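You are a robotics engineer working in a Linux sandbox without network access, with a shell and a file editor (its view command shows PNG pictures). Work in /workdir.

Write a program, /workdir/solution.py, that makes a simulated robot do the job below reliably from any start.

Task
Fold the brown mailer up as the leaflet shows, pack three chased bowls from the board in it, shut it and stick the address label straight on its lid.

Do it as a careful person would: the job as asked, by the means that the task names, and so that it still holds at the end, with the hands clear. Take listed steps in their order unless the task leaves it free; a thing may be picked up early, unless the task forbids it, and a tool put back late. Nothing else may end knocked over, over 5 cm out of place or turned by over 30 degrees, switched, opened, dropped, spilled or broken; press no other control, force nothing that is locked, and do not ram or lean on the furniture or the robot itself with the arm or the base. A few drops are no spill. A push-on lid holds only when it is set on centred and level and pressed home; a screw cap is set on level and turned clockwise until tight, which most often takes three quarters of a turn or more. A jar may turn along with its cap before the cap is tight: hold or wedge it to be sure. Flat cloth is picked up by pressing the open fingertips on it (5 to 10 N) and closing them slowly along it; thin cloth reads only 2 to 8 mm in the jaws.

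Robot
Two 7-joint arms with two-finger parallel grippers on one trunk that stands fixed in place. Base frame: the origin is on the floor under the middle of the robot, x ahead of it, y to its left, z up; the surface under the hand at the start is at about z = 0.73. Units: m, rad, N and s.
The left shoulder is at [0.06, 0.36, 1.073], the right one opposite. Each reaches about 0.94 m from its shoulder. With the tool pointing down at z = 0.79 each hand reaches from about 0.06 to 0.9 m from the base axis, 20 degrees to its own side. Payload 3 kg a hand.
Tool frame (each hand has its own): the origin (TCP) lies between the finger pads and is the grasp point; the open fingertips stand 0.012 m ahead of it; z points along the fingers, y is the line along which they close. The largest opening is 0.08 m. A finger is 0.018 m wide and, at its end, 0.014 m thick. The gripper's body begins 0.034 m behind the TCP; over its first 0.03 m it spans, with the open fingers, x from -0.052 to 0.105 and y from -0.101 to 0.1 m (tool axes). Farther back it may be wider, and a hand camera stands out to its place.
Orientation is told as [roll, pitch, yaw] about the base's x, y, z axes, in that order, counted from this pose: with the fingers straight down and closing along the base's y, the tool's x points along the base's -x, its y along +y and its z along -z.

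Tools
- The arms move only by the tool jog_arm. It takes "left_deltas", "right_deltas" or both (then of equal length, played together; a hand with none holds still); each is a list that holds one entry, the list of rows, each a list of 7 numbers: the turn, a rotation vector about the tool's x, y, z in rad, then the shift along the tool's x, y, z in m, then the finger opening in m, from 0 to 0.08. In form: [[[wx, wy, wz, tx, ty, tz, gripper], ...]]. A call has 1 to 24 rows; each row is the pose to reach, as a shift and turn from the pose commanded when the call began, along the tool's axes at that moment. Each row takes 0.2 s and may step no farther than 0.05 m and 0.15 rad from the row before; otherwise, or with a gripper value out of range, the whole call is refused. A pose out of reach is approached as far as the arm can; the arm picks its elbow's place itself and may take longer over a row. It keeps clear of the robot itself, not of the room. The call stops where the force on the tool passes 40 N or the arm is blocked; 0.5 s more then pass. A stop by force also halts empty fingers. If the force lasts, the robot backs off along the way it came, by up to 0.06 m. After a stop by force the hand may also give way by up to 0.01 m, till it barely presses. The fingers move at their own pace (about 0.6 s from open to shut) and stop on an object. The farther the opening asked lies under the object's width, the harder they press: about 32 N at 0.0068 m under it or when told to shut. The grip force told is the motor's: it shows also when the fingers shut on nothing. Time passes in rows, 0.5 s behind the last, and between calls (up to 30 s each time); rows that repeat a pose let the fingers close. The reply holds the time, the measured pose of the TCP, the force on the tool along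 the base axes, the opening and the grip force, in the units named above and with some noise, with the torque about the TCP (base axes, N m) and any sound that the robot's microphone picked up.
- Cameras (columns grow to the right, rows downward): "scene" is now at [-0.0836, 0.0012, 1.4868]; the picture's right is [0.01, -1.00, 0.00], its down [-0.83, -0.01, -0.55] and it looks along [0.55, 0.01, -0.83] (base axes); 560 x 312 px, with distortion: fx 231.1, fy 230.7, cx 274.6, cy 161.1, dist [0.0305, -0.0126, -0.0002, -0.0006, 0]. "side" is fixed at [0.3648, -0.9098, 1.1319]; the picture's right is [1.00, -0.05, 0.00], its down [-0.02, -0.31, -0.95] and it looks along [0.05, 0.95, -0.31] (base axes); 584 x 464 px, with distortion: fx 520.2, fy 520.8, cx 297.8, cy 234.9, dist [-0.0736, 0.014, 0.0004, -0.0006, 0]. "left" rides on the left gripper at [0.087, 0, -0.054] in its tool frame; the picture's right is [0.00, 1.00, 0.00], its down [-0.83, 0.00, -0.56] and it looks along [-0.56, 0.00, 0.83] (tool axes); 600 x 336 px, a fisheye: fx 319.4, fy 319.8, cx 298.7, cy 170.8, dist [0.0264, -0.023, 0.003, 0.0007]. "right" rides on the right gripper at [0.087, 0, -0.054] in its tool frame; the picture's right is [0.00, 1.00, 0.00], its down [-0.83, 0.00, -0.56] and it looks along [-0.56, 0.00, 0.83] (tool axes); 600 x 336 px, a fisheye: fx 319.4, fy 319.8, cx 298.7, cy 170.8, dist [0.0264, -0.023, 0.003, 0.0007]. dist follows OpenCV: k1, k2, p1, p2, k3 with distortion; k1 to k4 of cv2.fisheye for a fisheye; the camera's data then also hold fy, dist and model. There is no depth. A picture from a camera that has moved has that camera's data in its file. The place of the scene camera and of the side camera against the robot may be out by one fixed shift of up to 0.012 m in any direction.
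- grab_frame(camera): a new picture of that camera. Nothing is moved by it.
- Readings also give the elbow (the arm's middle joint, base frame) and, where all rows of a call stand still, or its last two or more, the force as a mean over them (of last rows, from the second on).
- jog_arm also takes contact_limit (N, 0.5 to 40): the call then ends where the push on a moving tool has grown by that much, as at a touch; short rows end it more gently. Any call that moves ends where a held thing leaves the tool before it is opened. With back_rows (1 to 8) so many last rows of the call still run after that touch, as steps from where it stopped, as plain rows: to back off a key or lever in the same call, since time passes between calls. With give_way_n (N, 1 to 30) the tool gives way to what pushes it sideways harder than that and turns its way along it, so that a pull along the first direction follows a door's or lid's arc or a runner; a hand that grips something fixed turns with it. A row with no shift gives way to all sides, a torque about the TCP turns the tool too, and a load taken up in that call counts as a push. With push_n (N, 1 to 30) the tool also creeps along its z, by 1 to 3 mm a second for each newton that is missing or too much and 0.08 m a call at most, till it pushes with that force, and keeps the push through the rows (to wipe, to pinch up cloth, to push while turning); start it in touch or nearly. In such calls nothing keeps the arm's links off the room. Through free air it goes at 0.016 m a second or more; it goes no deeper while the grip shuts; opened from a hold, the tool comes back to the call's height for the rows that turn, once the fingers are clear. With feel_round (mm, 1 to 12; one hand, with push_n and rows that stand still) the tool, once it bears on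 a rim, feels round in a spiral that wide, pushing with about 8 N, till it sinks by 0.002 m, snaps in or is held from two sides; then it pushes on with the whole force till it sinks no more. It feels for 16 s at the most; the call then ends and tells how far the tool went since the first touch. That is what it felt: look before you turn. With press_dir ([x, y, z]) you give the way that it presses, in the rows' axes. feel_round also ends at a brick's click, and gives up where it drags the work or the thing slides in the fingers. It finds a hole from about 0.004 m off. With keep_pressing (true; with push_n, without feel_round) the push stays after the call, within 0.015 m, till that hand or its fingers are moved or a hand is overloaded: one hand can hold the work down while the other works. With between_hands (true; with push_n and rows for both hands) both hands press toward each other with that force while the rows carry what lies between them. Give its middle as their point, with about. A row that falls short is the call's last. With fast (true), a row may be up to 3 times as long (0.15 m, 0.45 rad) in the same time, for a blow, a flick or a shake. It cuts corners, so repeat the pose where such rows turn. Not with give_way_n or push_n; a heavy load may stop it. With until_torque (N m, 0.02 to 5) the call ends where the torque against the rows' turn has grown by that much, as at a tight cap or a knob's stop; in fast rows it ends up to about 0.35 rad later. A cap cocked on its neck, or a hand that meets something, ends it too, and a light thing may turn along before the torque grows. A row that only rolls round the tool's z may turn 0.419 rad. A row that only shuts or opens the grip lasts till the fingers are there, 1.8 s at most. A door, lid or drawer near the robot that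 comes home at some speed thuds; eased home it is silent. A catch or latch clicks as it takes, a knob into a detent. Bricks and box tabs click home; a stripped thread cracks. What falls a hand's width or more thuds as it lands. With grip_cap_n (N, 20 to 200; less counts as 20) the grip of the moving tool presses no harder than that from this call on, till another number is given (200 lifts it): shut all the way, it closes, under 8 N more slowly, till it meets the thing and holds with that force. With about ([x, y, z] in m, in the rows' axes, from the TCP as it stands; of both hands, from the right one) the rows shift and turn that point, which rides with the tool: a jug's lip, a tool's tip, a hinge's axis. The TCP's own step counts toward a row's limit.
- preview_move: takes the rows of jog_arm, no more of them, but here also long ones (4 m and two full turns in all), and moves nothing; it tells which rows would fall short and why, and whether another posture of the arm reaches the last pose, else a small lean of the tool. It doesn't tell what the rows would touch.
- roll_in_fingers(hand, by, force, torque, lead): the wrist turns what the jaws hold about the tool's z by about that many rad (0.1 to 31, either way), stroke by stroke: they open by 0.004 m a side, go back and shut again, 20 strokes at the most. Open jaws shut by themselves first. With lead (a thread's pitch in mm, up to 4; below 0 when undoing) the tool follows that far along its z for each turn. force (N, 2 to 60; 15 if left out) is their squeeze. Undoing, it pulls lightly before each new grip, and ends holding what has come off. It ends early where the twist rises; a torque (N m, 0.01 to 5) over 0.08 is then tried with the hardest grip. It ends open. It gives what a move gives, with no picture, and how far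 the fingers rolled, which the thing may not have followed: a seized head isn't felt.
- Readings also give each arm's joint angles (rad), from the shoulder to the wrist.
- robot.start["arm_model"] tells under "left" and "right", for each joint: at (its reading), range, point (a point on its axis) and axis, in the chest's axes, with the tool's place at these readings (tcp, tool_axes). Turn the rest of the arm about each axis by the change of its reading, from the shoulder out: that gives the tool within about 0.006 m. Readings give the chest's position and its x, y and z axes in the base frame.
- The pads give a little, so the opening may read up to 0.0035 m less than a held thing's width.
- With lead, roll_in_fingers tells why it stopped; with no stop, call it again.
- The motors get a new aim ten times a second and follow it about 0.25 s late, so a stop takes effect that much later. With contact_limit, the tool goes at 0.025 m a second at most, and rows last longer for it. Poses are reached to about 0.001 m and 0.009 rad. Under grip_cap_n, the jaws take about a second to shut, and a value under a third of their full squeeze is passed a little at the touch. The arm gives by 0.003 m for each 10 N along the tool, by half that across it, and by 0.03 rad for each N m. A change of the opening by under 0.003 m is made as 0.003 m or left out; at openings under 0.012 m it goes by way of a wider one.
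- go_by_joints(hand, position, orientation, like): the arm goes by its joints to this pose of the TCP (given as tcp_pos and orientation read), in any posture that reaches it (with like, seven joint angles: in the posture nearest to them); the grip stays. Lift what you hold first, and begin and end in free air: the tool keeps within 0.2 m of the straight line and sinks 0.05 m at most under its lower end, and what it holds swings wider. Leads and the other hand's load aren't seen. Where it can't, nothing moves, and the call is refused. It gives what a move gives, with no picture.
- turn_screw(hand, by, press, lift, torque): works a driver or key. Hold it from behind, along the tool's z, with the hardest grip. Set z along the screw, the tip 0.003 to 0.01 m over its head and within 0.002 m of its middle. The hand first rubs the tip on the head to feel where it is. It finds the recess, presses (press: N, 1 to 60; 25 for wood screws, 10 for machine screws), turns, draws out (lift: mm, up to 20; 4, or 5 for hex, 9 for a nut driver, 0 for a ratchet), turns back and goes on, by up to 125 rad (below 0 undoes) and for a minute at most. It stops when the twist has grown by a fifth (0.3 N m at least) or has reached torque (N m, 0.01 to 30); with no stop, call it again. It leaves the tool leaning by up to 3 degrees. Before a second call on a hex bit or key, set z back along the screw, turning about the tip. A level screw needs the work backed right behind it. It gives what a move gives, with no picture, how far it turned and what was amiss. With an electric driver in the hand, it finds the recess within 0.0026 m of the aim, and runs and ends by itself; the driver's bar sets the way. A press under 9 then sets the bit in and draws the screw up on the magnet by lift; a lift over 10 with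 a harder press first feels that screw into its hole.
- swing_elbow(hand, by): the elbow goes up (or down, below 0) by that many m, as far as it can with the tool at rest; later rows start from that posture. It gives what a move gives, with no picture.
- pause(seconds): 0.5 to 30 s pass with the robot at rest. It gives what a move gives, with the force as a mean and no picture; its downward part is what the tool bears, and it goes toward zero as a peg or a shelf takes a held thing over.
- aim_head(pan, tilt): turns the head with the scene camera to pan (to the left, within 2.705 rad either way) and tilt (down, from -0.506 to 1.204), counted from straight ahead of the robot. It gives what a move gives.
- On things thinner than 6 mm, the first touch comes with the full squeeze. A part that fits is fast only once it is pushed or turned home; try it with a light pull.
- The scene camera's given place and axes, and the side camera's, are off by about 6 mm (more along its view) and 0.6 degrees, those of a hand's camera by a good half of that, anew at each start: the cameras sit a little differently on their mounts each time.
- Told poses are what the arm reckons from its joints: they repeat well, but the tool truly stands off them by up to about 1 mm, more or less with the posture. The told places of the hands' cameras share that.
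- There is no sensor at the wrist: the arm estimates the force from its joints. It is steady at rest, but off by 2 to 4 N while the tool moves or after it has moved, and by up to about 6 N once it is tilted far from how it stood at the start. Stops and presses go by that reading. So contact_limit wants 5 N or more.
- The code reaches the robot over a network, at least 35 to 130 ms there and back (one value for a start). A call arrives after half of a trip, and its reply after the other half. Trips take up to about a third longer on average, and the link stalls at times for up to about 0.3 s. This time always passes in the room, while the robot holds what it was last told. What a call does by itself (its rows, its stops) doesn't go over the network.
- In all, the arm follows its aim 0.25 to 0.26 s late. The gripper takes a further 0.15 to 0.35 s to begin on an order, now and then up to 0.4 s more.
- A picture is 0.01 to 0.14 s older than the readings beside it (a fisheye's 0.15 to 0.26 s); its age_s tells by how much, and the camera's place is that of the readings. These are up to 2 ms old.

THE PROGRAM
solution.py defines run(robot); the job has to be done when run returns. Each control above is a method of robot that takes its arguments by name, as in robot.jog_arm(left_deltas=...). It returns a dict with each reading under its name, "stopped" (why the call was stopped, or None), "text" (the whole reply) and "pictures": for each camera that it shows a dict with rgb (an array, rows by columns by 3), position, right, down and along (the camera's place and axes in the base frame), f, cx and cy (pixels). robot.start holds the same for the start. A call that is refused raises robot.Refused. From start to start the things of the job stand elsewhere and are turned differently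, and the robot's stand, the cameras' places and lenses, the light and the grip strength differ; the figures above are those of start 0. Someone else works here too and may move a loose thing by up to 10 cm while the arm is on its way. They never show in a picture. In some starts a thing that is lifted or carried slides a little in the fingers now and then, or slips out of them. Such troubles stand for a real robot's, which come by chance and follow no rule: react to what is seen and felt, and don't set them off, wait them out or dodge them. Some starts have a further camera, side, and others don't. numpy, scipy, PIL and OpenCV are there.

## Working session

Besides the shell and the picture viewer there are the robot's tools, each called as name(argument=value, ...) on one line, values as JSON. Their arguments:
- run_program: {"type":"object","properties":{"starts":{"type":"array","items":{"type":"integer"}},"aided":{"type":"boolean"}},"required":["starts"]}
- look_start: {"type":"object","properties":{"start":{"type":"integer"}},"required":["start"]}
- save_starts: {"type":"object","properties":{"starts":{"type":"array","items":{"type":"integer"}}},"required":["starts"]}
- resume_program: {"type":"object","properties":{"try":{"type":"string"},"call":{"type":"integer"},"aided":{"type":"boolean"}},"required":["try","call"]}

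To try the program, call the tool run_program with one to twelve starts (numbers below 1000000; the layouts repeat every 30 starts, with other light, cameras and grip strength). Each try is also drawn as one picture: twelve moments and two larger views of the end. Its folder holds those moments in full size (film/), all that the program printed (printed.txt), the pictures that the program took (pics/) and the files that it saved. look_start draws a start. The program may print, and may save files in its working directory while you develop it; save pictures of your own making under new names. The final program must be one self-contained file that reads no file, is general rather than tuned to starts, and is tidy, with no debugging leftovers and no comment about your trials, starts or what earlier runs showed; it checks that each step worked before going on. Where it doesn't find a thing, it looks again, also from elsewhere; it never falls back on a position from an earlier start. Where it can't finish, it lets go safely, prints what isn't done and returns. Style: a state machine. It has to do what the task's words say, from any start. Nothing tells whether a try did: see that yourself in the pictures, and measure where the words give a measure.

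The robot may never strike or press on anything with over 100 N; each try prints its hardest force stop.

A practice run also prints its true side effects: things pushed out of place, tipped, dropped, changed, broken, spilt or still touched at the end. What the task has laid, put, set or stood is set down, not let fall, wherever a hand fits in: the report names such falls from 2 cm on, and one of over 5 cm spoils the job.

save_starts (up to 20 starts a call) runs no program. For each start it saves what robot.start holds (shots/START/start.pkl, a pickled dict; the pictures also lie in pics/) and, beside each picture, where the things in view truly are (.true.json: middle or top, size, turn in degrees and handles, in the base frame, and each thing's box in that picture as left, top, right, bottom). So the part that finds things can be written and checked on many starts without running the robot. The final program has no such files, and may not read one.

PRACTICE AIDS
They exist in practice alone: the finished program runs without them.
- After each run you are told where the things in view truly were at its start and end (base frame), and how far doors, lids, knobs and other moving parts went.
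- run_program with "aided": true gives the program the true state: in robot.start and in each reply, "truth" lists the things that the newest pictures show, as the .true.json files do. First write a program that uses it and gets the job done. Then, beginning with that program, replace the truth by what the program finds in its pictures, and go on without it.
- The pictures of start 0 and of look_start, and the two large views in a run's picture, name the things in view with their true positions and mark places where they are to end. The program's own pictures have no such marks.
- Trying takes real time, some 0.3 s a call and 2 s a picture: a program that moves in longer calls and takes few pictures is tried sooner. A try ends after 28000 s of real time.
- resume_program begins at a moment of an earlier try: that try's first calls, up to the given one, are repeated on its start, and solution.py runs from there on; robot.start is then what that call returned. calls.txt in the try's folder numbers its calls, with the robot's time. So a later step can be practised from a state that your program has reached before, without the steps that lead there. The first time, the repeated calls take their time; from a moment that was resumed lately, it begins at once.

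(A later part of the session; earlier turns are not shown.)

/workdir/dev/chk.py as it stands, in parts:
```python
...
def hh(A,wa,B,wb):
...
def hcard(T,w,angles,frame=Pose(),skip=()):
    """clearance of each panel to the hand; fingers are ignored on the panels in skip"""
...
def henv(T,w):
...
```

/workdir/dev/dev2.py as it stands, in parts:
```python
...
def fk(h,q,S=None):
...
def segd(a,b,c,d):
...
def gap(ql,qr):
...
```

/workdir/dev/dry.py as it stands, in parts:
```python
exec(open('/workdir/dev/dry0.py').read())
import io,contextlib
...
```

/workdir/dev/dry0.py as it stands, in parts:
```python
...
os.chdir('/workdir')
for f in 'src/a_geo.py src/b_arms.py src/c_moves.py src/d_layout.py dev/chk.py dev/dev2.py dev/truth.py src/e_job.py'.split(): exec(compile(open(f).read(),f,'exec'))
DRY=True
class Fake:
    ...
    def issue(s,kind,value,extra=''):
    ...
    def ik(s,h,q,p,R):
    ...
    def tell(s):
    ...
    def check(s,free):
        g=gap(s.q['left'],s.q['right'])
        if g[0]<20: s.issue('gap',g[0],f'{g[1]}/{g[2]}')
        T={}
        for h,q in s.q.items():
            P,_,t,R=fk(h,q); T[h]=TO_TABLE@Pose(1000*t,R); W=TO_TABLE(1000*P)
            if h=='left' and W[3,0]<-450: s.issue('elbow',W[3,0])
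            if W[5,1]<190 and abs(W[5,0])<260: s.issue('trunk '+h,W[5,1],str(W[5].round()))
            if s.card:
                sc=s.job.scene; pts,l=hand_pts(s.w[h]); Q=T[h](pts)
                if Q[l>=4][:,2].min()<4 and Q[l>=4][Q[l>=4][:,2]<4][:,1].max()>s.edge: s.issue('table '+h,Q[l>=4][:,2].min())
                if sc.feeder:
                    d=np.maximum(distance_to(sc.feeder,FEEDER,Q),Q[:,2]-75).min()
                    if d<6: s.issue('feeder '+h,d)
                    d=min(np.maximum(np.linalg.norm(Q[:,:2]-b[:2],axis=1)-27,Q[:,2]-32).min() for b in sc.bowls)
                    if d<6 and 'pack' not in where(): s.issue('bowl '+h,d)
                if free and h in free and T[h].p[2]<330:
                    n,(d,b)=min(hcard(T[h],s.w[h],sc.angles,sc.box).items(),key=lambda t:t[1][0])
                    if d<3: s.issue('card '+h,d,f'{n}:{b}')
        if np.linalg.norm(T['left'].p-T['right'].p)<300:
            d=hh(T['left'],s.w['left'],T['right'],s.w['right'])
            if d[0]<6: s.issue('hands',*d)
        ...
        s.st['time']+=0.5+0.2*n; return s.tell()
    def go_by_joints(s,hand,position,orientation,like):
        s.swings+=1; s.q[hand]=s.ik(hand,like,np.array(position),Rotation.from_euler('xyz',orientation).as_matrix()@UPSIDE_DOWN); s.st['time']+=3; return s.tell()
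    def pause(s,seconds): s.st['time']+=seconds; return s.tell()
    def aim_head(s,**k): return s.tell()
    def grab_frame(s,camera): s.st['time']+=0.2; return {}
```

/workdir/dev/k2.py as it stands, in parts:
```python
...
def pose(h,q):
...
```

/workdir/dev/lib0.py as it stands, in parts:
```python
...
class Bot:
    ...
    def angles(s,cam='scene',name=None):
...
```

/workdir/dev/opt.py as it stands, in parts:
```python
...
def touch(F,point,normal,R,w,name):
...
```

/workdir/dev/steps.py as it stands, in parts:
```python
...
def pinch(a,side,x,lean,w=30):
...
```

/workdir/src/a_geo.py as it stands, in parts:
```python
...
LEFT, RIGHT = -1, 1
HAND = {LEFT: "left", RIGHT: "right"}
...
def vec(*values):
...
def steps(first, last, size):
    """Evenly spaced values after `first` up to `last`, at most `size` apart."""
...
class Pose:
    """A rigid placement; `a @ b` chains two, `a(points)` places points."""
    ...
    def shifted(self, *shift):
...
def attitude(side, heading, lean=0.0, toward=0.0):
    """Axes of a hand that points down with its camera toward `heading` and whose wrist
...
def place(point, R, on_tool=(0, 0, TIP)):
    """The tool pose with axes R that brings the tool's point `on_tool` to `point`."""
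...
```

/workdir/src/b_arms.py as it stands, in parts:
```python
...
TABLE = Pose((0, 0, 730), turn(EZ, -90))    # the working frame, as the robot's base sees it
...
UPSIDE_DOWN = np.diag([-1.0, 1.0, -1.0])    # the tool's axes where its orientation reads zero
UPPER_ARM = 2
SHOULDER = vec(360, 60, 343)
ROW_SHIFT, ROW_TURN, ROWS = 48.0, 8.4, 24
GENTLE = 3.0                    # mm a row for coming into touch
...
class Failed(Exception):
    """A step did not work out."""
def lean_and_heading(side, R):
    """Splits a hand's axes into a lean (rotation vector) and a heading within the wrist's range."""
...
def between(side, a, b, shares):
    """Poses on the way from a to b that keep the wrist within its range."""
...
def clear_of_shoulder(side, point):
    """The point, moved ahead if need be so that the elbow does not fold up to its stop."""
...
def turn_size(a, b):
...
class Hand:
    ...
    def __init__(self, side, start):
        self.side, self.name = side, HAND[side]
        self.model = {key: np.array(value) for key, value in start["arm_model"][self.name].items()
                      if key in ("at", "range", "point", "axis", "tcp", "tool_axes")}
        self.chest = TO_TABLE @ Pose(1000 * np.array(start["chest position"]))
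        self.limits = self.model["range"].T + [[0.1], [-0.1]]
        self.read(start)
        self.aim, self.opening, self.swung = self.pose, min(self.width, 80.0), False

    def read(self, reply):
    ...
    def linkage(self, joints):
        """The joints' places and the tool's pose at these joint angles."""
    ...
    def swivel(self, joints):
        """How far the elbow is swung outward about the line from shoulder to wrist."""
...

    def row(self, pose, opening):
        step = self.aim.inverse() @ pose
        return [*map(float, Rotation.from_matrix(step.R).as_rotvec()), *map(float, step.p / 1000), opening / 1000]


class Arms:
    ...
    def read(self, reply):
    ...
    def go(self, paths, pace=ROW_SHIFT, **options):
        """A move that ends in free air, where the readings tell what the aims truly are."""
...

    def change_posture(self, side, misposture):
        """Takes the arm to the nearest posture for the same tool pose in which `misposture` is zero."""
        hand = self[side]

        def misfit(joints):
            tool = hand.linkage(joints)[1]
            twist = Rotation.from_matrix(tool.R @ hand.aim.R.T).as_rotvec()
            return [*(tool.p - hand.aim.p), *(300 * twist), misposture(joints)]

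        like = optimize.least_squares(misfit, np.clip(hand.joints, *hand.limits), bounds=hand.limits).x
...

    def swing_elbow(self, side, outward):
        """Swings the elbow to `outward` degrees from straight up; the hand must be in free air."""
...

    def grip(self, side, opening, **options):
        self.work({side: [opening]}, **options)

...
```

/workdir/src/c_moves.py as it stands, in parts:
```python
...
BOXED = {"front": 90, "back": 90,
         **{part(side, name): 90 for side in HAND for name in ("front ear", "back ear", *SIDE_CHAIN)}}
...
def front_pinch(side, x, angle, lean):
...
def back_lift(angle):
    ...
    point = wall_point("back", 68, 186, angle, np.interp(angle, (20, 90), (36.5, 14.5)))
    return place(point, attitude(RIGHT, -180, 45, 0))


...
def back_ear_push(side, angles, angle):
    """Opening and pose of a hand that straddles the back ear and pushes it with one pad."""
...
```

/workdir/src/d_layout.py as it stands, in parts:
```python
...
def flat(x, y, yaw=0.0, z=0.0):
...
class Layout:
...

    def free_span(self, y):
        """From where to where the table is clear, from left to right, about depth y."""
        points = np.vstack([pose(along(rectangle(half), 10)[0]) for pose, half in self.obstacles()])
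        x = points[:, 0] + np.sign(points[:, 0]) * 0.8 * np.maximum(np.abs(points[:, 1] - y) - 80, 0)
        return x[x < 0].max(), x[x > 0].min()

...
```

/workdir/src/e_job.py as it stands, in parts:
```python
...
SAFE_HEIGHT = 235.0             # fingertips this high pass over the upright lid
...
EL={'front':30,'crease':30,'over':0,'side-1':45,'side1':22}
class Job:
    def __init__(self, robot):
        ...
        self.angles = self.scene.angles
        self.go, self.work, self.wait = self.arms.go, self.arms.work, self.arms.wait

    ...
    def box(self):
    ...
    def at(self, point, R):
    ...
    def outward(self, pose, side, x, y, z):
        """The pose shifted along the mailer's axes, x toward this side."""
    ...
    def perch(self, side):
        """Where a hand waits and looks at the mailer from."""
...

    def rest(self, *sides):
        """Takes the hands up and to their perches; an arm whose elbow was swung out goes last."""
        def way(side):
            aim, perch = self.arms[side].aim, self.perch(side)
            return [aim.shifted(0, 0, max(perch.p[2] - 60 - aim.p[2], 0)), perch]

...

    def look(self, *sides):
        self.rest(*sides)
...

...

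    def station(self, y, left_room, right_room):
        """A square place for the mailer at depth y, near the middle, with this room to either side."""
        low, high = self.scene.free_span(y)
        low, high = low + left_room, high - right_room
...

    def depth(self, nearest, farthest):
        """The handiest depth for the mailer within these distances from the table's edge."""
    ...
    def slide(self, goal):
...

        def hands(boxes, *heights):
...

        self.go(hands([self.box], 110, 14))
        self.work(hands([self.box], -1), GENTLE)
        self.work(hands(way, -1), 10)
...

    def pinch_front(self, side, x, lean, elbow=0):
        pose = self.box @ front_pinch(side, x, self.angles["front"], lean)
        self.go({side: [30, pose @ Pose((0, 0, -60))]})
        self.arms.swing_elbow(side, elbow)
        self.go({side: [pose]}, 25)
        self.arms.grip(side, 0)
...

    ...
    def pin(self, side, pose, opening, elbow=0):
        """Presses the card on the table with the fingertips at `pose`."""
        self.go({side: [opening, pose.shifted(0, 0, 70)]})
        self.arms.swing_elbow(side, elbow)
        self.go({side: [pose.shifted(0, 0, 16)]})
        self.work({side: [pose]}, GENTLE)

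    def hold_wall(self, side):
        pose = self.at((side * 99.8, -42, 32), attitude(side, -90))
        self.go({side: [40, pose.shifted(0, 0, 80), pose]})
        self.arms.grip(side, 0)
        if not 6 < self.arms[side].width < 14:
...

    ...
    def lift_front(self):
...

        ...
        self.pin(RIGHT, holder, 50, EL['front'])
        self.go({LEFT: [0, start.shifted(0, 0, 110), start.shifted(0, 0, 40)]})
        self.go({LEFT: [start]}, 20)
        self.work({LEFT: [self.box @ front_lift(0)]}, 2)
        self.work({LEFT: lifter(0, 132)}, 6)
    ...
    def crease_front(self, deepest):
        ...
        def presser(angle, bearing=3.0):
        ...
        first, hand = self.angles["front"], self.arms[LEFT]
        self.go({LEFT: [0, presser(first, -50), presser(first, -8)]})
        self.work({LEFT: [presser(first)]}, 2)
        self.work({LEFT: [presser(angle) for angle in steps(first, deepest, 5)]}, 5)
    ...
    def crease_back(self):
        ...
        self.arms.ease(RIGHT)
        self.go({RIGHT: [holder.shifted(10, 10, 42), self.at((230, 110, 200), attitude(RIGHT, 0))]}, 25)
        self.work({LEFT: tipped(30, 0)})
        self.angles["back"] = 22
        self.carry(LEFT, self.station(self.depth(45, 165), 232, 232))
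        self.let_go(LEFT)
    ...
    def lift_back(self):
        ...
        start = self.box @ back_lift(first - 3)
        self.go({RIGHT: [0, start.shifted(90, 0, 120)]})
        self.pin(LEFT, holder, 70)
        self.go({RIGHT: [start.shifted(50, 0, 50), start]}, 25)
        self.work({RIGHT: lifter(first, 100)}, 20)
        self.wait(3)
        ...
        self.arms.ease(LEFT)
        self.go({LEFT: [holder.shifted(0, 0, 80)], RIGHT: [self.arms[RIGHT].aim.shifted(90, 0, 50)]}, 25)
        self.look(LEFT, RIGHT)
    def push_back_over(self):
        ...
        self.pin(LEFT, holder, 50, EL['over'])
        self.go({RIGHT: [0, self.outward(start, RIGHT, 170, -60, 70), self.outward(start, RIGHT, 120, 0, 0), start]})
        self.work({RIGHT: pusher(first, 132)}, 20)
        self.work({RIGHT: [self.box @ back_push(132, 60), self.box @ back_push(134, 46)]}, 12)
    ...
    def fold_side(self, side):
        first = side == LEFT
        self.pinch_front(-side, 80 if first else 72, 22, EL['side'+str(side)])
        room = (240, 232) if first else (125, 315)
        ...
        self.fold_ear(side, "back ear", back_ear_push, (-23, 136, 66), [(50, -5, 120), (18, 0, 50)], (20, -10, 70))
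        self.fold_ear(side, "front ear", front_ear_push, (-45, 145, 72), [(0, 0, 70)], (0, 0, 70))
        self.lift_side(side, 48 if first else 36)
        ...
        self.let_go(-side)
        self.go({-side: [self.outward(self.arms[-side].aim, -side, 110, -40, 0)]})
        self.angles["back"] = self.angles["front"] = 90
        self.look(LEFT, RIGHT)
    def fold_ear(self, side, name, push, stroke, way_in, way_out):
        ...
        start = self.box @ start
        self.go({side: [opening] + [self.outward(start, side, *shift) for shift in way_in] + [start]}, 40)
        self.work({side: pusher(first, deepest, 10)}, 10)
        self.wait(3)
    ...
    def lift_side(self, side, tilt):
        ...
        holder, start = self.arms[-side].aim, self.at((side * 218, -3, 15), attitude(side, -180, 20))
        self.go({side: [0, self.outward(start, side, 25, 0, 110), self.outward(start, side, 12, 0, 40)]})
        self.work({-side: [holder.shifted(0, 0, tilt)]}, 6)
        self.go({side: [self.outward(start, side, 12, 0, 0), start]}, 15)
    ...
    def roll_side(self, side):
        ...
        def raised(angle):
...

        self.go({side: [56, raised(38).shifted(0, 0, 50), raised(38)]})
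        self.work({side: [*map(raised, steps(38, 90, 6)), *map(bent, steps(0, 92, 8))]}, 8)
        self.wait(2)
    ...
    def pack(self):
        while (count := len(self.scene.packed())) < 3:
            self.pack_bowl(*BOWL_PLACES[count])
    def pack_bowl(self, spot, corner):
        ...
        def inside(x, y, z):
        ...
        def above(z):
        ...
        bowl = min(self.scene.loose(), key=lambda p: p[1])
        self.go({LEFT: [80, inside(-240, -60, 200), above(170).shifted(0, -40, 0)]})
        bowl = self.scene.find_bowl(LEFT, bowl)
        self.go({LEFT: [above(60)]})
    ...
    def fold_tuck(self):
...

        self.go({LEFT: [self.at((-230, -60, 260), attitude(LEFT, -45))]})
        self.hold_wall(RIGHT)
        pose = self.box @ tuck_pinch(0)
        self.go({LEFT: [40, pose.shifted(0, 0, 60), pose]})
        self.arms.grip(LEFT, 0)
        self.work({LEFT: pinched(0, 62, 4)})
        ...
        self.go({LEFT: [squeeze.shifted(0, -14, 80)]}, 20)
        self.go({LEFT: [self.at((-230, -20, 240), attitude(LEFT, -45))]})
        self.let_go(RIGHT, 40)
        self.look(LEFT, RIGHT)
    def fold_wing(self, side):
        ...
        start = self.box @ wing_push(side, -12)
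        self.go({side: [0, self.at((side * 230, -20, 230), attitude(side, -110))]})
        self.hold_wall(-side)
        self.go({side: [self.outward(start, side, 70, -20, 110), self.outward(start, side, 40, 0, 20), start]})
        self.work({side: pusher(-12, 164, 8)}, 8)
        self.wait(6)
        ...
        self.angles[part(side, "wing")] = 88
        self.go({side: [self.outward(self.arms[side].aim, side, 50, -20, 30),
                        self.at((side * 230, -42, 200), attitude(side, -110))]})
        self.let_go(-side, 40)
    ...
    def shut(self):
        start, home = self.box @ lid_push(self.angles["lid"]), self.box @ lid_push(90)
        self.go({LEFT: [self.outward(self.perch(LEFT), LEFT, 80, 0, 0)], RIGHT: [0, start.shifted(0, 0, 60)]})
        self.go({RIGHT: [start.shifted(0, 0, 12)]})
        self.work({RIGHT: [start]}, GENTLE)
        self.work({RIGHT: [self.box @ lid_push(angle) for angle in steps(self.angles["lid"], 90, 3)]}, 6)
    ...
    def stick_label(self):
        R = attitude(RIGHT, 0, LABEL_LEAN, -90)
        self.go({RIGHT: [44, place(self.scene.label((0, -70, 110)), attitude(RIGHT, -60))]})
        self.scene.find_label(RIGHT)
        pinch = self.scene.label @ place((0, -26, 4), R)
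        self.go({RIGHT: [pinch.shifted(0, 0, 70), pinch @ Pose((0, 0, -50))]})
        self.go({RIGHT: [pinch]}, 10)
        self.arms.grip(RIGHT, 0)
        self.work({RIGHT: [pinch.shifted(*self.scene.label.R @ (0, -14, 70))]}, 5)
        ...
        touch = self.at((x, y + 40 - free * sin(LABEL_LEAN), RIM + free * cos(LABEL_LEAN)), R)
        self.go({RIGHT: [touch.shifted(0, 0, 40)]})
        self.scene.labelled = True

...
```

```bash
cd /workdir; python3 - <<'E'
s=open('src/b_arms.py').read()
i=s.index('    def change_posture'); j=s.index('    def grip')
s=s[:i]+'''    def travel(self, side, pose, elbow=0):
        """A move through free air by the joints, which leaves the arm in a known posture."""
        hand, goal = self[side], TABLE @ pose
        orientation = Rotation.from_matrix(goal.R @ UPSIDE_DOWN).as_euler("xyz")
        like = hand.posture(pose, elbow)
        if np.abs(like - hand.joints).max() > 0.03:
            self.read(self.robot.go_by_joints(hand=hand.name, position=(goal.p / 1000).tolist(),
                                              orientation=orientation.tolist(), like=like.tolist()))
        hand.aim = hand.pose

'''+s[j:]
s=s.replace(", self.swung = self.pose, min(self.width, 80.0), False"," = self.pose, min(self.width, 80.0)")
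s=s.replace('''    def row(self''','''    def posture(self, pose, elbow):
        """Joint angles for the pose, with the arm in an upright plane or its elbow swung out by `elbow`."""
        def solve(joints, misposture):
            def misfit(joints):
                tool = self.linkage(joints)[1]
                return [*(tool.p - pose.p), *(300 * Rotation.from_matrix(tool.R @ pose.R.T).as_rotvec()), misposture(joints)]

            return optimize.least_squares(misfit, np.clip(joints, *self.limits), bounds=self.limits).x

        bearing = np.arctan2(SHOULDER[0] - self.side * pose.p[0], pose.p[1] - SHOULDER[1])
        roll = bearing - np.radians(lean_and_heading(self.side, pose.R)[1] + 90)
        joints = solve([bearing, 0.2, 0, 2.2, 0, 0.9, roll], lambda joints: 2 * joints[UPPER_ARM])
        for angle in steps(0, elbow, 15):
            joints = solve(joints, lambda joints: 0.05 * (self.swivel(joints) - angle))
        return joints

    def row(self''')
s=s.replace("+ [[0.1], [-0.1]]","+ [[0.12], [-0.12]]")
open('src/b_arms.py','w').write(s)

s=open('src/e_job.py').read()
def rep(a,b,n=1):
    global s
    assert s.count(a)==n,(a,s.count(a))
    s=s.replace(a,b)
i=s.index('    def rest'); j=s.index('    def look')
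s=s[:i]+'''    def rest(self, *sides):
        for side in sides:
            self.travel(side, self.perch(side))

'''+s[j:]
rep("self.go, self.work, self.wait = self.arms.go, self.arms.work, self.arms.wait","self.go, self.travel = self.arms.go, self.arms.travel\n        self.work, self.wait = self.arms.work, self.arms.wait")
rep('''        self.go({side: [30, pose @ Pose((0, 0, -60))]})
        self.arms.swing_elbow(side, elbow)
        self.go({side: [pose]}, 25)''','''        self.travel(side, pose @ Pose((0, 0, -75)), elbow)
        self.go({side: [30, pose]}, 15)''')
rep('''        self.go({side: [opening, pose.shifted(0, 0, 70)]})
        self.arms.swing_elbow(side, elbow)
        self.go({side: [pose.shifted(0, 0, 16)]})
''','''        self.travel(side, pose.shifted(0, 0, 80), elbow)
        self.go({side: [opening, pose.shifted(0, 0, 16)]}, 20)
''')
rep("        self.go(hands([self.box], 110, 14))\n","        self.go(hands([self.box], 110, 14))\n")
rep("        self.go({side: [40, pose.shifted(0, 0, 80), pose]})\n","        self.travel(side, pose.shifted(0, 0, 80))\n        self.go({side: [40, pose]}, 16)\n")
rep("        self.go({LEFT: [0, start.shifted(0, 0, 110), start.shifted(0, 0, 40)]})\n        self.go({LEFT: [start]}, 20)\n","        self.travel(LEFT, start.shifted(0, 0, 70), EL['lifter'])\n        self.go({LEFT: [0, start]}, 12)\n")
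rep("        self.go({LEFT: [0, presser(first, -50), presser(first, -8)]})\n","        self.travel(LEFT, presser(first, -50))\n        self.go({LEFT: [0, presser(first, -8)]}, 10)\n")
rep("        self.go({RIGHT: [holder.shifted(10, 10, 42), self.at((230, 110, 200), attitude(RIGHT, 0))]}, 25)\n","        self.go({RIGHT: [holder.shifted(10, 10, 42), holder.shifted(90, 10, 110)]}, 25)\n        self.travel(RIGHT, self.at((270, 60, 200), attitude(RIGHT, 0)))\n")
rep("        self.go({RIGHT: [0, start.shifted(90, 0, 120)]})\n","        self.travel(RIGHT, start.shifted(130, -20, 110))\n")
rep("        self.go({RIGHT: [start.shifted(50, 0, 50), start]}, 25)\n","        self.go({RIGHT: [0, start.shifted(50, 0, 50), start]}, 25)\n")
rep("self.arms[RIGHT].aim.shifted(90, 0, 50)","self.arms[RIGHT].aim.shifted(150, -20, 60)")
rep("        self.go({RIGHT: [0, self.outward(start, RIGHT, 170, -60, 70), self.outward(start, RIGHT, 120, 0, 0), start]})\n","        self.travel(RIGHT, self.outward(start, RIGHT, 170, -30, 50))\n        self.go({RIGHT: [0, self.outward(start, RIGHT, 120, 0, 0), start]})\n")
rep("        self.go({-side: [self.outward(self.arms[-side].aim, -side, 110, -40, 0)]})\n","        self.go({-side: [self.outward(self.arms[-side].aim, -side, 0, -50, 0)]})\n")
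rep('''        self.go({side: [opening] + [self.outward(start, side, *shift) for shift in way_in] + [start]}, 40)
''','''        way_in = [self.outward(start, side, *shift) for shift in way_in]
        self.travel(side, way_in[0])
        self.go({side: [opening, *way_in, start]}, 20)
''')
rep("        self.go({side: [0, self.outward(start, side, 25, 0, 110), self.outward(start, side, 12, 0, 40)]})\n","        self.travel(side, self.outward(start, side, 25, 0, 100))\n        self.go({side: [0, self.outward(start, side, 12, 0, 40)]})\n")
rep("        self.go({side: [56, raised(38).shifted(0, 0, 50), raised(38)]})\n","        self.travel(side, raised(38).shifted(0, 0, 70))\n        self.go({side: [56, raised(38)]}, 16)\n")
rep("        self.go({LEFT: [80, inside(-240, -60, 200), above(170).shifted(0, -40, 0)]})\n","        self.travel(LEFT, above(150).shifted(0, -20, 0))\n        self.arms.grip(LEFT, 80)\n")
rep("        self.go({LEFT: [self.at((-230, -60, 260), attitude(LEFT, -45))]})\n        self.hold_wall(RIGHT)\n","        self.hold_wall(RIGHT)\n")
rep("        self.go({LEFT: [40, pose.shifted(0, 0, 60), pose]})\n","        self.travel(LEFT, pose.shifted(0, 0, 60))\n        self.go({LEFT: [40, pose]}, 15)\n")
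rep("        self.go({LEFT: [self.at((-230, -20, 240), attitude(LEFT, -45))]})\n","        self.rest(LEFT)\n")
rep('''        self.go({side: [0, self.at((side * 230, -20, 230), attitude(side, -110))]})
        self.hold_wall(-side)
        self.go({side: [self.outward(start, side, 70, -20, 110), self.outward(start, side, 40, 0, 20), start]})
''','''        self.travel(side, self.outward(start, side, 80, -20, 90))
        self.hold_wall(-side)
        self.go({side: [0, self.outward(start, side, 40, 0, 20), start]}, 25)
''')
rep('''self.outward(self.arms[side].aim, side, 50, -20, 30),
                        self.at((side * 230, -42, 200), attitude(side, -110))]})''','''self.outward(self.arms[side].aim, side, 90, -30, 50)]})''')
rep("        self.go({LEFT: [self.outward(self.perch(LEFT), LEFT, 80, 0, 0)], RIGHT: [0, start.shifted(0, 0, 60)]})\n        self.go({RIGHT: [start.shifted(0, 0, 12)]})\n","        self.travel(RIGHT, start.shifted(0, 0, 60))\n        self.go({RIGHT: [0, start.shifted(0, 0, 12)]}, 10)\n")
rep("        self.go({RIGHT: [44, place(self.scene.label((0, -70, 110)), attitude(RIGHT, -60))]})\n","        self.travel(RIGHT, place(clear_of_shoulder(RIGHT, self.scene.label((-40, -20, 130))), attitude(RIGHT, -60)))\n")
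rep("        self.go({RIGHT: [pinch.shifted(0, 0, 70), pinch @ Pose((0, 0, -50))]})\n        self.go({RIGHT: [pinch]}, 10)\n","        self.travel(RIGHT, pinch @ Pose((0, 0, -45)))\n        self.go({RIGHT: [44, pinch]}, 8)\n")
rep("        self.go({RIGHT: [touch.shifted(0, 0, 40)]})\n","        self.travel(RIGHT, touch.shifted(0, 0, 40))\n")
rep("EL={","EL={'lifter':0,")
open('src/e_job.py','w').write(s)

s=open('dev/dry0.py').read()
i=s.index('    def go_by_joints'); j=s.index('    def pause')
s=s[:i]+'''    def go_by_joints(s,hand,position,orientation,like):
        s.swings+=1; q0=s.q[hand]; q1=s.ik(hand,like,np.array(position),Rotation.from_euler('xyz',orientation).as_matrix()@UPSIDE_DOWN)
        a,b=fk(hand,q0)[2],fk(hand,q1)[2]
        for u in np.linspace(0,1,13)[1:]:
            s.q[hand]=q0+u*(q1-q0); p=fk(hand,s.q[hand])[2]; d=1000*segd(p,p,a,b+1e-6)
            if d>90: s.issue('bulge',-d,hand)
            if p[2]<min(a[2],b[2])-0.015: s.issue('sinks',1000*(p[2]-min(a[2],b[2])),hand)
            s.check([hand])
        s.st['time']+=2.5; return s.tell()
'''+s[j:]
s=s.replace("W[5,1]<190 and abs(W[5,0])<260","W[5,1]<70 and abs(W[5,0])<260")
open('dev/dry0.py','w').write(s)
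E
time python3 dev/dry.py 19:416.5,20:260,21:505 card
```

```text
== 19:416.5 t=612 calls=224 swings=65
  limit left: 0 j6 @lift_front:9<fold_front:3 
  card left: 1 front:tip @crease_front:15<fold_front:4 | -2 left wing:body @lift_side:6<fold_side:9 | -2 left inner:fin @roll_side:17<fold_side:15 
  card right: -11 right wing:body @lift_back:8<fold_back:4 | -5 right wing:body @lift_side:6<fold_side:9 | -2 right inner:fin @roll_side:17<fold_side:15 
  bulge: -113 right @pinch_front:2<fold_side:2 | -127 right @rest:2<look:1 | -91 right @stick_label:12 
  sinks: -63 right @pinch_front:2<fold_side:2 | -123 right @rest:2<look:1 | -59 right @stick_label:12 
  REACH right: -84 [ 1.5  0.4 -1.2  2.9  0.1 -0.5 -1.1] @stick_label:5 
  limit right: 0 j6 @stick_label:6 
== 20:260 t=616 calls=224 swings=66
  limit left: 0 j6 @lift_front:9<fold_front:3 
  sinks: -127 right @rest:2<look:1 | -30 right @crease_back:15<fold_back:2 | -69 right @pinch_front:2<fold_side:2 
  card left: 1 front:tip @crease_front:15<fold_front:4 | -3 left wing:body @lift_side:6<fold_side:9 | -2 left inner:fin @roll_side:17<fold_side:15 
  feeder right: 5  @crease_back:15<fold_back:2 
  card right: -11 right wing:body @lift_back:8<fold_back:4 | -5 right wing:body @lift_side:6<fold_side:9 | -2 right inner:fin @roll_side:17<fold_side:15 
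  bulge: -131 right @pinch_front:2<fold_side:2 | -247 left @rest:2<look:1 
  gap: -39 fork/l7 @pack_bowl:29<pack:2 | -67 fork/fork @rest:2<look:1 
  hands: -42 body2/wrist @rest:2<look:1 
  REACH right: -44 [-1.2 -0.8  1.8  2.9  2.7  0.8 -3.6] @stick_label:5 
  limit right: 0 j7 @stick_label:5 
== 21:505 t=620 calls=225 swings=66
  card left: 1 front:tip @crease_front:15<fold_front:4 | -1 left wing:body @lift_side:6<fold_side:9 | -2 left inner:fin @roll_side:17<fold_side:15 
  feeder right: -4  @lift_back:8<fold_back:4 
  card right: -11 right wing:body @lift_back:8<fold_back:4 | -3 right wing:body @lift_side:6<fold_side:9 | -2 right inner:fin @roll_side:17<fold_side:15 
  bulge: -94 right @pinch_front:2<fold_side:2 | -102 right @rest:2<look:1 
  sinks: -55 right @pinch_front:2<fold_side:2 | -93 right @rest:2<look:1 | -42 right @stick_label:12 
  gap: 19 fork/fork @fold_ear:11<fold_side:7 
  limit left: 0 j6 @fold_tuck:9 
  REACH right: -40 [ 0.6  0.5 -0.4  2.4  0.  -0.5 -1.3] @stick_label:5 
  limit right: 0 j6 @stick_label:8 
real	0m57.282s
user	0m57.203s
sys	0m0.098s
```

```bash
cd /workdir; python3 - <<'E'
def rep(a,b,n=1):
    global s
    assert s.count(a)==n,(a,s.count(a))
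    s=s.replace(a,b)
s=open('src/b_arms.py').read()
i=s.index('    def posture'); j=s.index('    def row(')
s=s[:i]+'''    def solve(self, pose, joints, misposture):
        """Joint angles near `joints` that put the tool at `pose` and keep `misposture` small."""
        def misfit(joints):
            tool = self.linkage(joints)[1]
            twist = Rotation.from_matrix(tool.R @ pose.R.T).as_rotvec()
            return np.hstack([tool.p - pose.p, 300 * twist, misposture(joints)])

        return optimize.least_squares(misfit, np.clip(joints, *self.limits), bounds=self.limits, ftol=1e-4).x

    def posture(self, pose, elbow):
        """Joint angles for the pose, with the arm in an upright plane or its elbow swung out by `elbow`."""
        heading = lean_and_heading(self.side, pose.R)[1]
        upright = place(pose(WRIST), attitude(self.side, heading), WRIST) if elbow else pose
        bearing = np.arctan2(SHOULDER[0] - self.side * pose.p[0], pose.p[1] - SHOULDER[1])
        joints = [bearing, 0.2, 0, 2.2, 0, 0.9, bearing - np.radians(heading + 90)]
        joints = self.solve(upright, joints, lambda joints: 2 * joints[UPPER_ARM])
        shares = steps(0, elbow, 12) / (elbow or 1)
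        for share, on_the_way in zip(shares, between(self.side, upright, pose, shares)):
            joints = self.solve(on_the_way, joints, lambda joints: 0.05 * (self.swivel(joints) - share * elbow))
        return joints

    def route(self, first, last, splits=3):
        """Postures up to `last` that keep the tool near the straight line from where `first` has it."""
        joints = (first + last) / 2
        middle = between(self.side, self.linkage(first)[1], self.linkage(last)[1], [0.5])[0]
        stray = self.linkage(joints)[1]
        if not splits or np.linalg.norm(stray.p - middle.p) + turn_size(stray, middle) < STRAY:
            return [last]
        joints = self.solve(middle, joints, lambda other: 3 * (other - joints))
        return self.route(first, joints, splits - 1) + self.route(joints, last, splits - 1)

'''+s[j:]
i=s.index('    def travel'); j=s.index('    def grip')
s=s[:i]+'''    def travel(self, side, pose, elbow=0):
        """A move through free air by the joints, which leaves the arm in a known posture."""
        hand = self[side]
        last = hand.posture(pose, elbow)
        if np.abs(last - hand.joints).max() < 0.03:
            return self.go({side: [pose]})
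        for joints in hand.route(hand.joints, last):
            goal = TABLE @ hand.linkage(joints)[1]
            orientation = Rotation.from_matrix(goal.R @ UPSIDE_DOWN).as_euler("xyz")
            reply = self.read(self.robot.go_by_joints(hand=hand.name, position=(goal.p / 1000).tolist(),
                                                      orientation=orientation.tolist(), like=joints.tolist()))
            hand.aim = hand.pose
            if reply["stopped"]:
                raise Failed(reply["stopped"])

'''+s[j:]
rep("SHOULDER = vec(360, 60, 343)\n","SHOULDER, WRIST = vec(360, 60, 343), vec(0, 0, -207)\nSTRAY = 30.0                    # mm by which a move by the joints may leave the straight line\n")
open('src/b_arms.py','w').write(s)
s=open('src/c_moves.py').read()
rep("place(point, attitude(RIGHT, -180, 45, 0))","place(point, attitude(RIGHT, -158, 45, 0))")
open('src/c_moves.py','w').write(s)
s=open('src/d_layout.py').read()
rep('''    def free_span(self, y):
        """From where to where the table is clear, from left to right, about depth y."""''','''    def free_span(self, near, far):
        """From where to where the table is clear, from left to right, between these depths."""''')
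rep("np.maximum(np.abs(points[:, 1] - y) - 80, 0)","np.abs(points[:, 1] - np.clip(points[:, 1], near, far))")
open('src/d_layout.py','w').write(s)
s=open('src/e_job.py').read()
rep("def station(self, y, left_room, right_room):","def station(self, y, left_room, right_room, behind=80):")
rep("free_span(y)","free_span(y - 80, y + behind)")
rep("self.station(self.depth(45, 165), 232, 232)","self.station(self.depth(45, 165), 232, 232, 220)")
rep("        while (count :=","        self.travel(RIGHT, place((320, self.box.p[1], SAFE_HEIGHT), attitude(RIGHT, -45)))\n        while (count :=")
rep("self.travel(RIGHT, pinch @ Pose((0, 0, -45)))","self.travel(RIGHT, pinch @ Pose((0, 0, -45)), EL['label'])")
rep("self.travel(RIGHT, touch.shifted(0, 0, 40))","self.travel(RIGHT, touch.shifted(0, 0, 40), EL['stick'])")
rep("EL={'lifter':0,","EL={'label':50,'stick':20,'lifter':15,")
rep("        self.travel(side, self.outward(start, side, 25, 0, 100))\n","        self.travel(side, self.outward(start, side, 35, -20, 90))\n")
rep("self.fold_ear(side, \"front ear\", front_ear_push, (-45, 145, 72), [(0, 0, 70)], (0, 0, 70))","self.fold_ear(side, \"front ear\", front_ear_push, (-45, 145, 72), [(0, 0, 70)], (25, -10, 70))")
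open('src/e_job.py','w').write(s)
s=open('dev/dry0.py').read()
rep("if d>90","if d>45"); rep("-0.015","-0.02"); rep("np.linspace(0,1,13)[1:]","np.linspace(0,1,7)[1:]")
open('dev/dry0.py','w').write(s)
E
(python3 dev/dry.py 19:416.5,20:260,14:300 card > /tmp/a.txt &  python3 dev/dry.py 21:505,0:210,5:300 card > /tmp/b.txt; wait); cat /tmp/a.txt /tmp/b.txt | sed 's/1 front:tip @crease_front:15<fold_front:4 |//; s/| *-2 [a-z]* inner:fin @roll_side:17<fold_side:15//; s/-2 [a-z]* inner:fin @roll_side:17<fold_side:15//'
```

```text
== 19:416.5 t=709 calls=230 swings=102
  limit left: 0 j7 @lift_front:9<fold_front:3 
  card left:  2 left inner:tip @lift_side:15<fold_side:9  
  card right: -19 right wing:body @lift_back:8<fold_back:4 | 2 right inner:tip @lift_side:15<fold_side:9  
  sinks: -52 right @rest:2<look:1 | -70 right @stick_label:12 
  bulge: -53 right @rest:2<look:1 | -111 right @stick_label:12 
== 20:260 t=750 calls=229 swings=118
  limit left: 0 j7 @lift_front:9<fold_front:3 
  sinks: -38 right @rest:2<look:1 | -24 right @pinch_front:2<fold_side:2 | -102 right @stick_label:5 
  card left:  2 left inner:tip @lift_side:15<fold_side:9  
  card right: -19 right wing:body @lift_back:8<fold_back:4 | 2 right inner:tip @lift_side:15<fold_side:9  
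  bulge: -126 right @stick_label:5 
  limit right: 0 j5 @stick_label:6 
== 14:300 t=734 calls=229 swings=111
  limit left: 0 j7 @lift_front:9<fold_front:3 
  card left:  2 left inner:tip @lift_side:15<fold_side:9  
  card right: -19 right wing:body @lift_back:8<fold_back:4 | 2 right inner:tip @lift_side:15<fold_side:9  
  sinks: -51 right @rest:2<look:1 | -115 right @stick_label:12 
  bulge: -52 right @rest:2<look:1 | -132 right @stick_label:12 
  limit right: 0 j7 @stick_label:8 
  REACH right: -8 [ 2.7  1.  -1.8  3.  -2.3 -0.3  2. ] @stick_label:8 
== 21:505 t=703 calls=230 swings=98
  limit left: 0 j7 @lift_front:9<fold_front:3 | 0 j6 @fold_tuck:9 
  elbow: -459  @lift_front:9<fold_front:3 
  card left:  2 left inner:tip @lift_side:15<fold_side:9  
  card right: -19 right wing:body @lift_back:8<fold_back:4 | -4 tuck:fin @push_back_over:8<fold_back:5 | 2 right inner:tip @lift_side:15<fold_side:9  
  REACH right: -19 [ 0.6  1.2  0.   0.6 -0.   1.3  0.6] @push_back_over:8<fold_back:5 
  gap: 19 fork/fork @fold_ear:11<fold_side:7 
== 0:210 t=764 calls=231 swings=120
  elbow: -456  @lift_front:6<fold_front:3 | -686  @pack_bowl:20<pack:3 | -493  @rest:2<look:1 
  limit left: 0 j6 @lift_front:9<fold_front:3 | 0 j2 @pack_bowl:20<pack:3 
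  REACH left: -19 [ 2.7  0.2 -1.7  2.8 -0.9  0.1  1.9] @lift_front:15<fold_front:3 
  card left:  2 left inner:tip @lift_side:15<fold_side:9  
  card right: -19 right wing:body @lift_back:8<fold_back:4 | -8 tuck:tip @hold_lid:5<fold_side:13 | 2 right inner:tip @lift_side:15<fold_side:9  
  limit right: 0 j1 @pinch_front:3<fold_side:2 | 0 j1 @carry:4<fold_side:4 | 0 j6 @lift_side:8<fold_side:9 | 0 j7 @let_go:3<fold_side:20 | 0 j7 @hold_lid:5<fold_side:13 (+1)
  gap: -11 l6/l6 @fold_ear:11<fold_side:7 
  REACH right: -114 [ 2.7 -0.6 -1.9  2.   2.5 -0.5 -3.6] @hold_lid:5<fold_side:13 
  bulge: -48 right @rest:2<look:1 | -151 right @stick_label:12 
  sinks: -111 right @stick_label:12 
== 5:300 t=744 calls=230 swings=115
  limit left: 0 j6 @lift_front:9<fold_front:3 
  card left:  2 left inner:tip @lift_side:15<fold_side:9  
  card right: -19 right wing:body @lift_back:8<fold_back:4 | -6 tuck:body @rest:2<look:1 | 2 right inner:tip @lift_side:15<fold_side:9  
  sinks: -22 right @pinch_front:2<fold_side:2 | -70 right @rest:2<look:1 | -87 right @stick_label:12 
  bulge: -75 right @rest:2<look:1 | -112 right @stick_label:5 
  limit right: 0 j4 @stick_label:8 
```

```bash
cd /workdir; python3 - <<'E'
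def rep(a,b,n=1):
    global s
    assert s.count(a)==n,(a,s.count(a))
    s=s.replace(a,b)
s=open('src/e_job.py').read()
rep("80 if first else 72, 22, EL","80 if first else 72, EL['lean'], EL")
rep("EL={","EL={'lean':22,'ear':0,")
rep("        self.travel(side, way_in[0])","        self.travel(side, way_in[0], EL['ear'])")
open('src/e_job.py','w').write(s)
s=open('src/c_moves.py').read()
rep("attitude(RIGHT, -158, 45, 0)","attitude(RIGHT, -195, 45, 0)")
open('src/c_moves.py','w').write(s)
E
cat > dev/stage.py <<'E'
exec(open('/workdir/dev/dry0.py').read())
import io,contextlib,itertools
def trial(x,y,angles,fn,card=False,keep=None):
    r=Fake(19,y-120,card); r.job=job=Job(r); sc=job.scene; sc.box=Pose((x,y,0)); sc.angles.update(angles); sc.edge=y-120
    sc.feeder=sc.label=flat(900,0); sc.bowls=[vec(-900,0,0)]*3; job.station=lambda *a: sc.box
    for s in HAND: r.q[HAND[s]]=job.arms[s].posture(job.perch(s),0)
    job.arms.read(r.tell())
    for s in HAND: job.arms[s].aim=job.arms[s].pose
    with contextlib.redirect_stdout(io.StringIO()): fn(job)
    G={}
    for (kind,w),(v,e) in r.issues.items():
        if (kind not in G or v<G[kind][0]) and not (keep and not keep(kind,w)): G[kind]=(v,e,w.split('<')[0])
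    return G
def show(tag,Gs):
    M={}
    for G in Gs:
        for k,v in G.items():
            if k not in M or v[0]<M[k][0]: M[k]=v
    print(tag,' | '.join(f"{k} {v[0]:.0f} {v[1] if 'REACH' not in k else ''} {v[2]}" for k,v in M.items()),flush=True)
E
cat > dev/t4.py <<'E'
exec(open('/workdir/dev/stage.py').read())
side=int(sys.argv[1])
A={'front':92,'back':86} if side<0 else {k:v for k,v in BOXED.items() if 'right' not in k}
for lean,el,ear in [(10,0,0),(22,0,0),(32,0,0),(22,-15,0),(22,0,15),(32,0,15),(22,15,15),(22,20,0),(32,15,0)]:
    EL.update({'lean':lean,'side'+str(side):el,'ear':ear})
    show(f'{lean} {el} {ear}',[trial(x,y,A,lambda j:j.fold_side(side)) for x,y in ((0,470),(-90*side*side,500),(0,570))])
E
python3 dev/t4.py -1 > /tmp/a.txt & python3 dev/t4.py 1 > /tmp/b.txt; wait; cat /tmp/a.txt /tmp/b.txt
```

```text
10 0 0 gap -19 fork/fork fold_ear:11 | limit left 0 j7 fold_ear:10
22 0 0 gap -46 fork/fork fold_ear:11 | limit left 0 j7 fold_ear:10
32 0 0 gap -8 fork/fork fold_ear:11 | limit left 0 j7 fold_ear:10
22 -15 0 gap -50 fork/fork fold_ear:11 | limit left 0 j7 fold_ear:10
22 0 15 gap -35 fork/fork fold_ear:11 | limit left 0 j7 fold_ear:11 | REACH left -75  fold_ear:11 | bulge -72 left lift_side:6
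32 0 15 gap 8 fork/fork fold_ear:11 | limit left 0 j7 fold_ear:11 | REACH left -75  fold_ear:11 | bulge -72 left lift_side:6
22 15 15 gap 1 fork/fork fold_ear:11 | limit left 0 j7 fold_ear:11 | REACH left -75  fold_ear:11 | bulge -72 left lift_side:6
22 20 0 limit left 0 j7 fold_ear:10
32 15 0 gap -8 fork/fork fold_ear:11 | limit left 0 j7 fold_ear:10
10 0 0 gap -77 fork/fork fold_ear:11
22 0 0 gap -55 fork/fork fold_ear:11
32 0 0 gap -16 fork/fork fold_ear:11
22 -15 0 gap -60 fork/fork fold_ear:11
22 0 15 gap -19 fork/fork fold_ear:11
32 0 15 
22 15 15 gap -8 fork/fork fold_ear:11
22 20 0 gap -1 fork/fork fold_ear:11
32 15 0 gap -18 fork/fork fold_ear:11 | elbow -484  let_go:3
```

```bash
cd /workdir; cat > dev/t5.py <<'E'
exec(open('/workdir/dev/stage.py').read())
r=Fake(19,400,None); job=Job(r); L,R=job.arms[LEFT],job.arms[RIGHT]
A={'front':92,'back':86}
def ev(t,row,lean,x):
    BACK_EAR_STROKE[:]=[(t,*row)]*2; w,P=back_ear_push(LEFT,A,t); H=front_pinch(RIGHT,x,92,lean); g=[]
    for B in (Pose((0,480,0)),Pose((-60,520,0)),Pose((60,520,0)),Pose((0,570,0))):
        g.append(gap(L.posture(B@P,0),R.posture(B@H,0))[0])
    c=min(hcard(P,w,{**A,'left back ear':t},skip=('left back ear',)).items(),key=lambda k:k[1][0])
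    return g,f'{c[0]}:{c[1][1]}={c[1][0]:.0f}',round(hh(P,w,H,0)[0]),round(henv(P,w)[0])
rows=list(BACK_EAR_STROKE)
for t,*row in rows[4:9]: print(t,row,*ev(t,row,32,72))
for t,h in ((115,-90),(135,-90)):
  for lean,tw in ((30,-30),(30,-50),(36,-35),(24,-25),(18,-50),(14,-90),(24,-75)): print(t,(h,lean,tw),*ev(t,(h,lean,tw),32,72))
E
python3 dev/t5.py
```

```text
45 [-50, 18, -20] [44, 45, 62, 53] front:fin=13 76 40
80 [-60, 18, -20] [23, 19, 50, 34] front:tip=14 45 40
100 [-80, 22, -30] [121, 10, 25, 12] front:cam=14 28 38
115 [-90, 24, -40] [113, 114, 9, -2] front:cam=11 24 37
135 [-90, 24, -50] [98, 98, 98, -13] front:cam=4 20 37
115 (-90, 30, -30) [136, 50, 136, 35] front:cam=11 38 32
115 (-90, 30, -50) [118, 117, 119, 117] front:cam=13 18 35
115 (-90, 36, -35) [135, 147, 146, 147] front:cam=11 41 24
115 (-90, 24, -25) [13, 19, 20, 14] lid:block=7 35 37
115 (-90, 18, -50) [88, -27, 88, 39] lid:block=11 20 40
115 (-90, 14, -90) [41, 40, 41, 40] front:cam=10 6 45
115 (-90, 24, -75) [17, 39, 75, 49] front:cam=12 5 34
135 (-90, 30, -30) [132, 134, 132, 28] front:cam=4 35 28
135 (-90, 30, -50) [114, 112, 114, 112] front:cam=6 18 33
135 (-90, 36, -35) [129, 143, 142, 144] front:cam=5 35 20
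135 (-90, 24, -25) [6, 14, 14, 8] lid:block=1 34 37
135 (-90, 18, -50) [83, -31, 83, 38] lid:block=5 23 40
135 (-90, 14, -90) [35, 35, 34, 35] lid:block=5 9 44
135 (-90, 24, -75) [-5, 26, 67, 63] front:cam=6 2 33
```

```bash
cd /workdir; cat > dev/t4.py <<'E'
exec(open('/workdir/dev/stage.py').read())
side=int(sys.argv[1])
A={'front':92,'back':86} if side<0 else {k:v for k,v in BOXED.items() if 'right' not in k}
P=((0,470),(-70,480),(50,510),(-90,530),(0,530),(0,570),(-90,570)) if side<0 else ((0,470),(-90,480),(20,520),(-140,530),(-60,530),(0,570),(-140,570))
for lean,el,ear in [(22,20,0),(22,28,0),(14,24,0),(30,24,0),(22,36,0)] if side<0 else [(32,0,15),(32,0,25),(22,0,25),(22,24,10),(22,28,0),(32,-12,15)]:
    EL.update({'lean':lean,'side'+str(side):el,'ear':ear}); Gs=[trial(x,y,A,lambda j:j.fold_side(side),keep=lambda k,w:'limit' not in k) for x,y in P]
    show(f'{lean} {el} {ear} '+''.join('x' if G else '.' for G in Gs),Gs)
E
python3 dev/t4.py -1 > /tmp/a.txt & python3 dev/t4.py 1 > /tmp/b.txt; wait; cat /tmp/a.txt /tmp/b.txt
```

```text
22 20 0 ..x.... gap 19 fork/fork fold_ear:11
22 28 0 x.x.... sinks -58 right rest:2 | bulge -58 right rest:2
14 24 0 xxx.... sinks -57 right rest:2 | bulge -58 right rest:2
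30 24 0 x.x..x. sinks -54 right rest:2 | bulge -54 right rest:2 | gap 0 fork/fork fold_ear:11
22 36 0 x.x.... sinks -69 right rest:2 | bulge -71 right rest:2
32 0 15 ....... 
32 0 25 ....... 
22 0 25 ..x..x. gap 12 fork/fork fold_ear:11
22 24 10 .x.x..x elbow -474  pinch_front:2
22 28 0 .x.xx.x elbow -499  pinch_front:2 | sinks -22 left rest:2
32 -12 15 ..x.... gap 19 l6/fork fold_ear:11
```

```bash
cd /workdir; cat > dev/t6.py <<'E'
exec(open('/workdir/dev/stage.py').read())
r=Fake(19,400,None); job=Job(r); H=job.arms[RIGHT]
lean=float(sys.argv[1]); R=attitude(RIGHT,0,lean,-90)
def f(P,el):
    q=H.posture(P,el); e=np.linalg.norm(H.linkage(q)[1].p-P.p)+5*turn_size(H.linkage(q)[1],P)
    return f"{q}{'!' if e>2 else ' '}"
for x,y,yaw in ((370,427,-26),(358,596,35),(315,434,32),(355,376,-20),(384,670,-23),(315,330,-26),(219,700,7),(381,435,21),(323,528,-2)):
    P=flat(x,y,yaw,75)@place((0,-26,4),R); print((x,y,yaw),*[f(P,el) for el in (35,60)])
for x,y in ((0,470),(-60,530),(40,570)):
    P=place((x+24,y-20,75),R); print((x,y),*[f(P,el) for el in (15,40)])
E
python3 dev/t6.py 48
```

```text
(370, 427, -26) [-0.2  0.1  0.3  2.9 -2.4  0.7  1.4]  [-0.2  0.1  0.3  2.9 -2.4  0.7  1.4] 
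(358, 596, 35) [-1.1  0.8  0.8  2.6 -0.6 -0.5 -2.2]  [-1.4  1.1  1.2  2.6  0.4 -0.4 -3.3] 
(315, 434, 32) [-1.7  1.2  1.3  2.9  0.6 -0.5 -3.5]! [-1.7  1.2  1.3  2.9  0.6 -0.5 -3.5]!
(355, 376, -20) [ 2.4  1.3 -0.8  2.9  2.7  0.3 -2.2]! [ 2.4  1.3 -0.8  2.9  2.7  0.3 -2.2]!
(384, 670, -23) [-1.   0.8  0.9  2.3 -2.4  0.8  0.6]  [-1.2  1.1  1.2  2.3 -2.5  1.1  0.3] 
(315, 330, -26) [ 2.2  0.7 -1.4  2.9 -2.1  0.1  2. ]! [ 2.2  0.7 -1.4  2.9 -2.1  0.1  2. ]!
(219, 700, 7) [-0.7  0.8  0.9  2.1 -2.5  0.5  0.5]  [-1.   1.2  1.1  2.1 -2.5  0.7  0.1] 
(381, 435, 21) [ 1.6  1.2 -1.2  2.9  2.7  1.4 -3.5]! [ 1.6  1.2 -1.2  2.9  2.7  1.4 -3.5]!
(323, 528, -2) [ 1.2  0.4 -0.9  2.8 -0.  -0.5 -1.1]! [ 1.2  0.4 -0.9  2.8 -0.  -0.5 -1.1]!
(0, 470) [ 0.2  0.4  0.6  2.4 -2.   0.8  1. ]  [-0.3  0.8  1.1  2.5 -2.2  1.2  0.8] 
(-60, 530) [ 0.3  0.6  0.5  2.2 -1.9  0.8  0.8]  [-0.1  0.9  1.   2.2 -2.1  1.1  0.7] 
(40, 570) [ 0.1  0.5  0.5  2.3 -2.2  0.7  0.9]  [-0.4  0.8  1.   2.3 -2.3  1.   0.7] 
```

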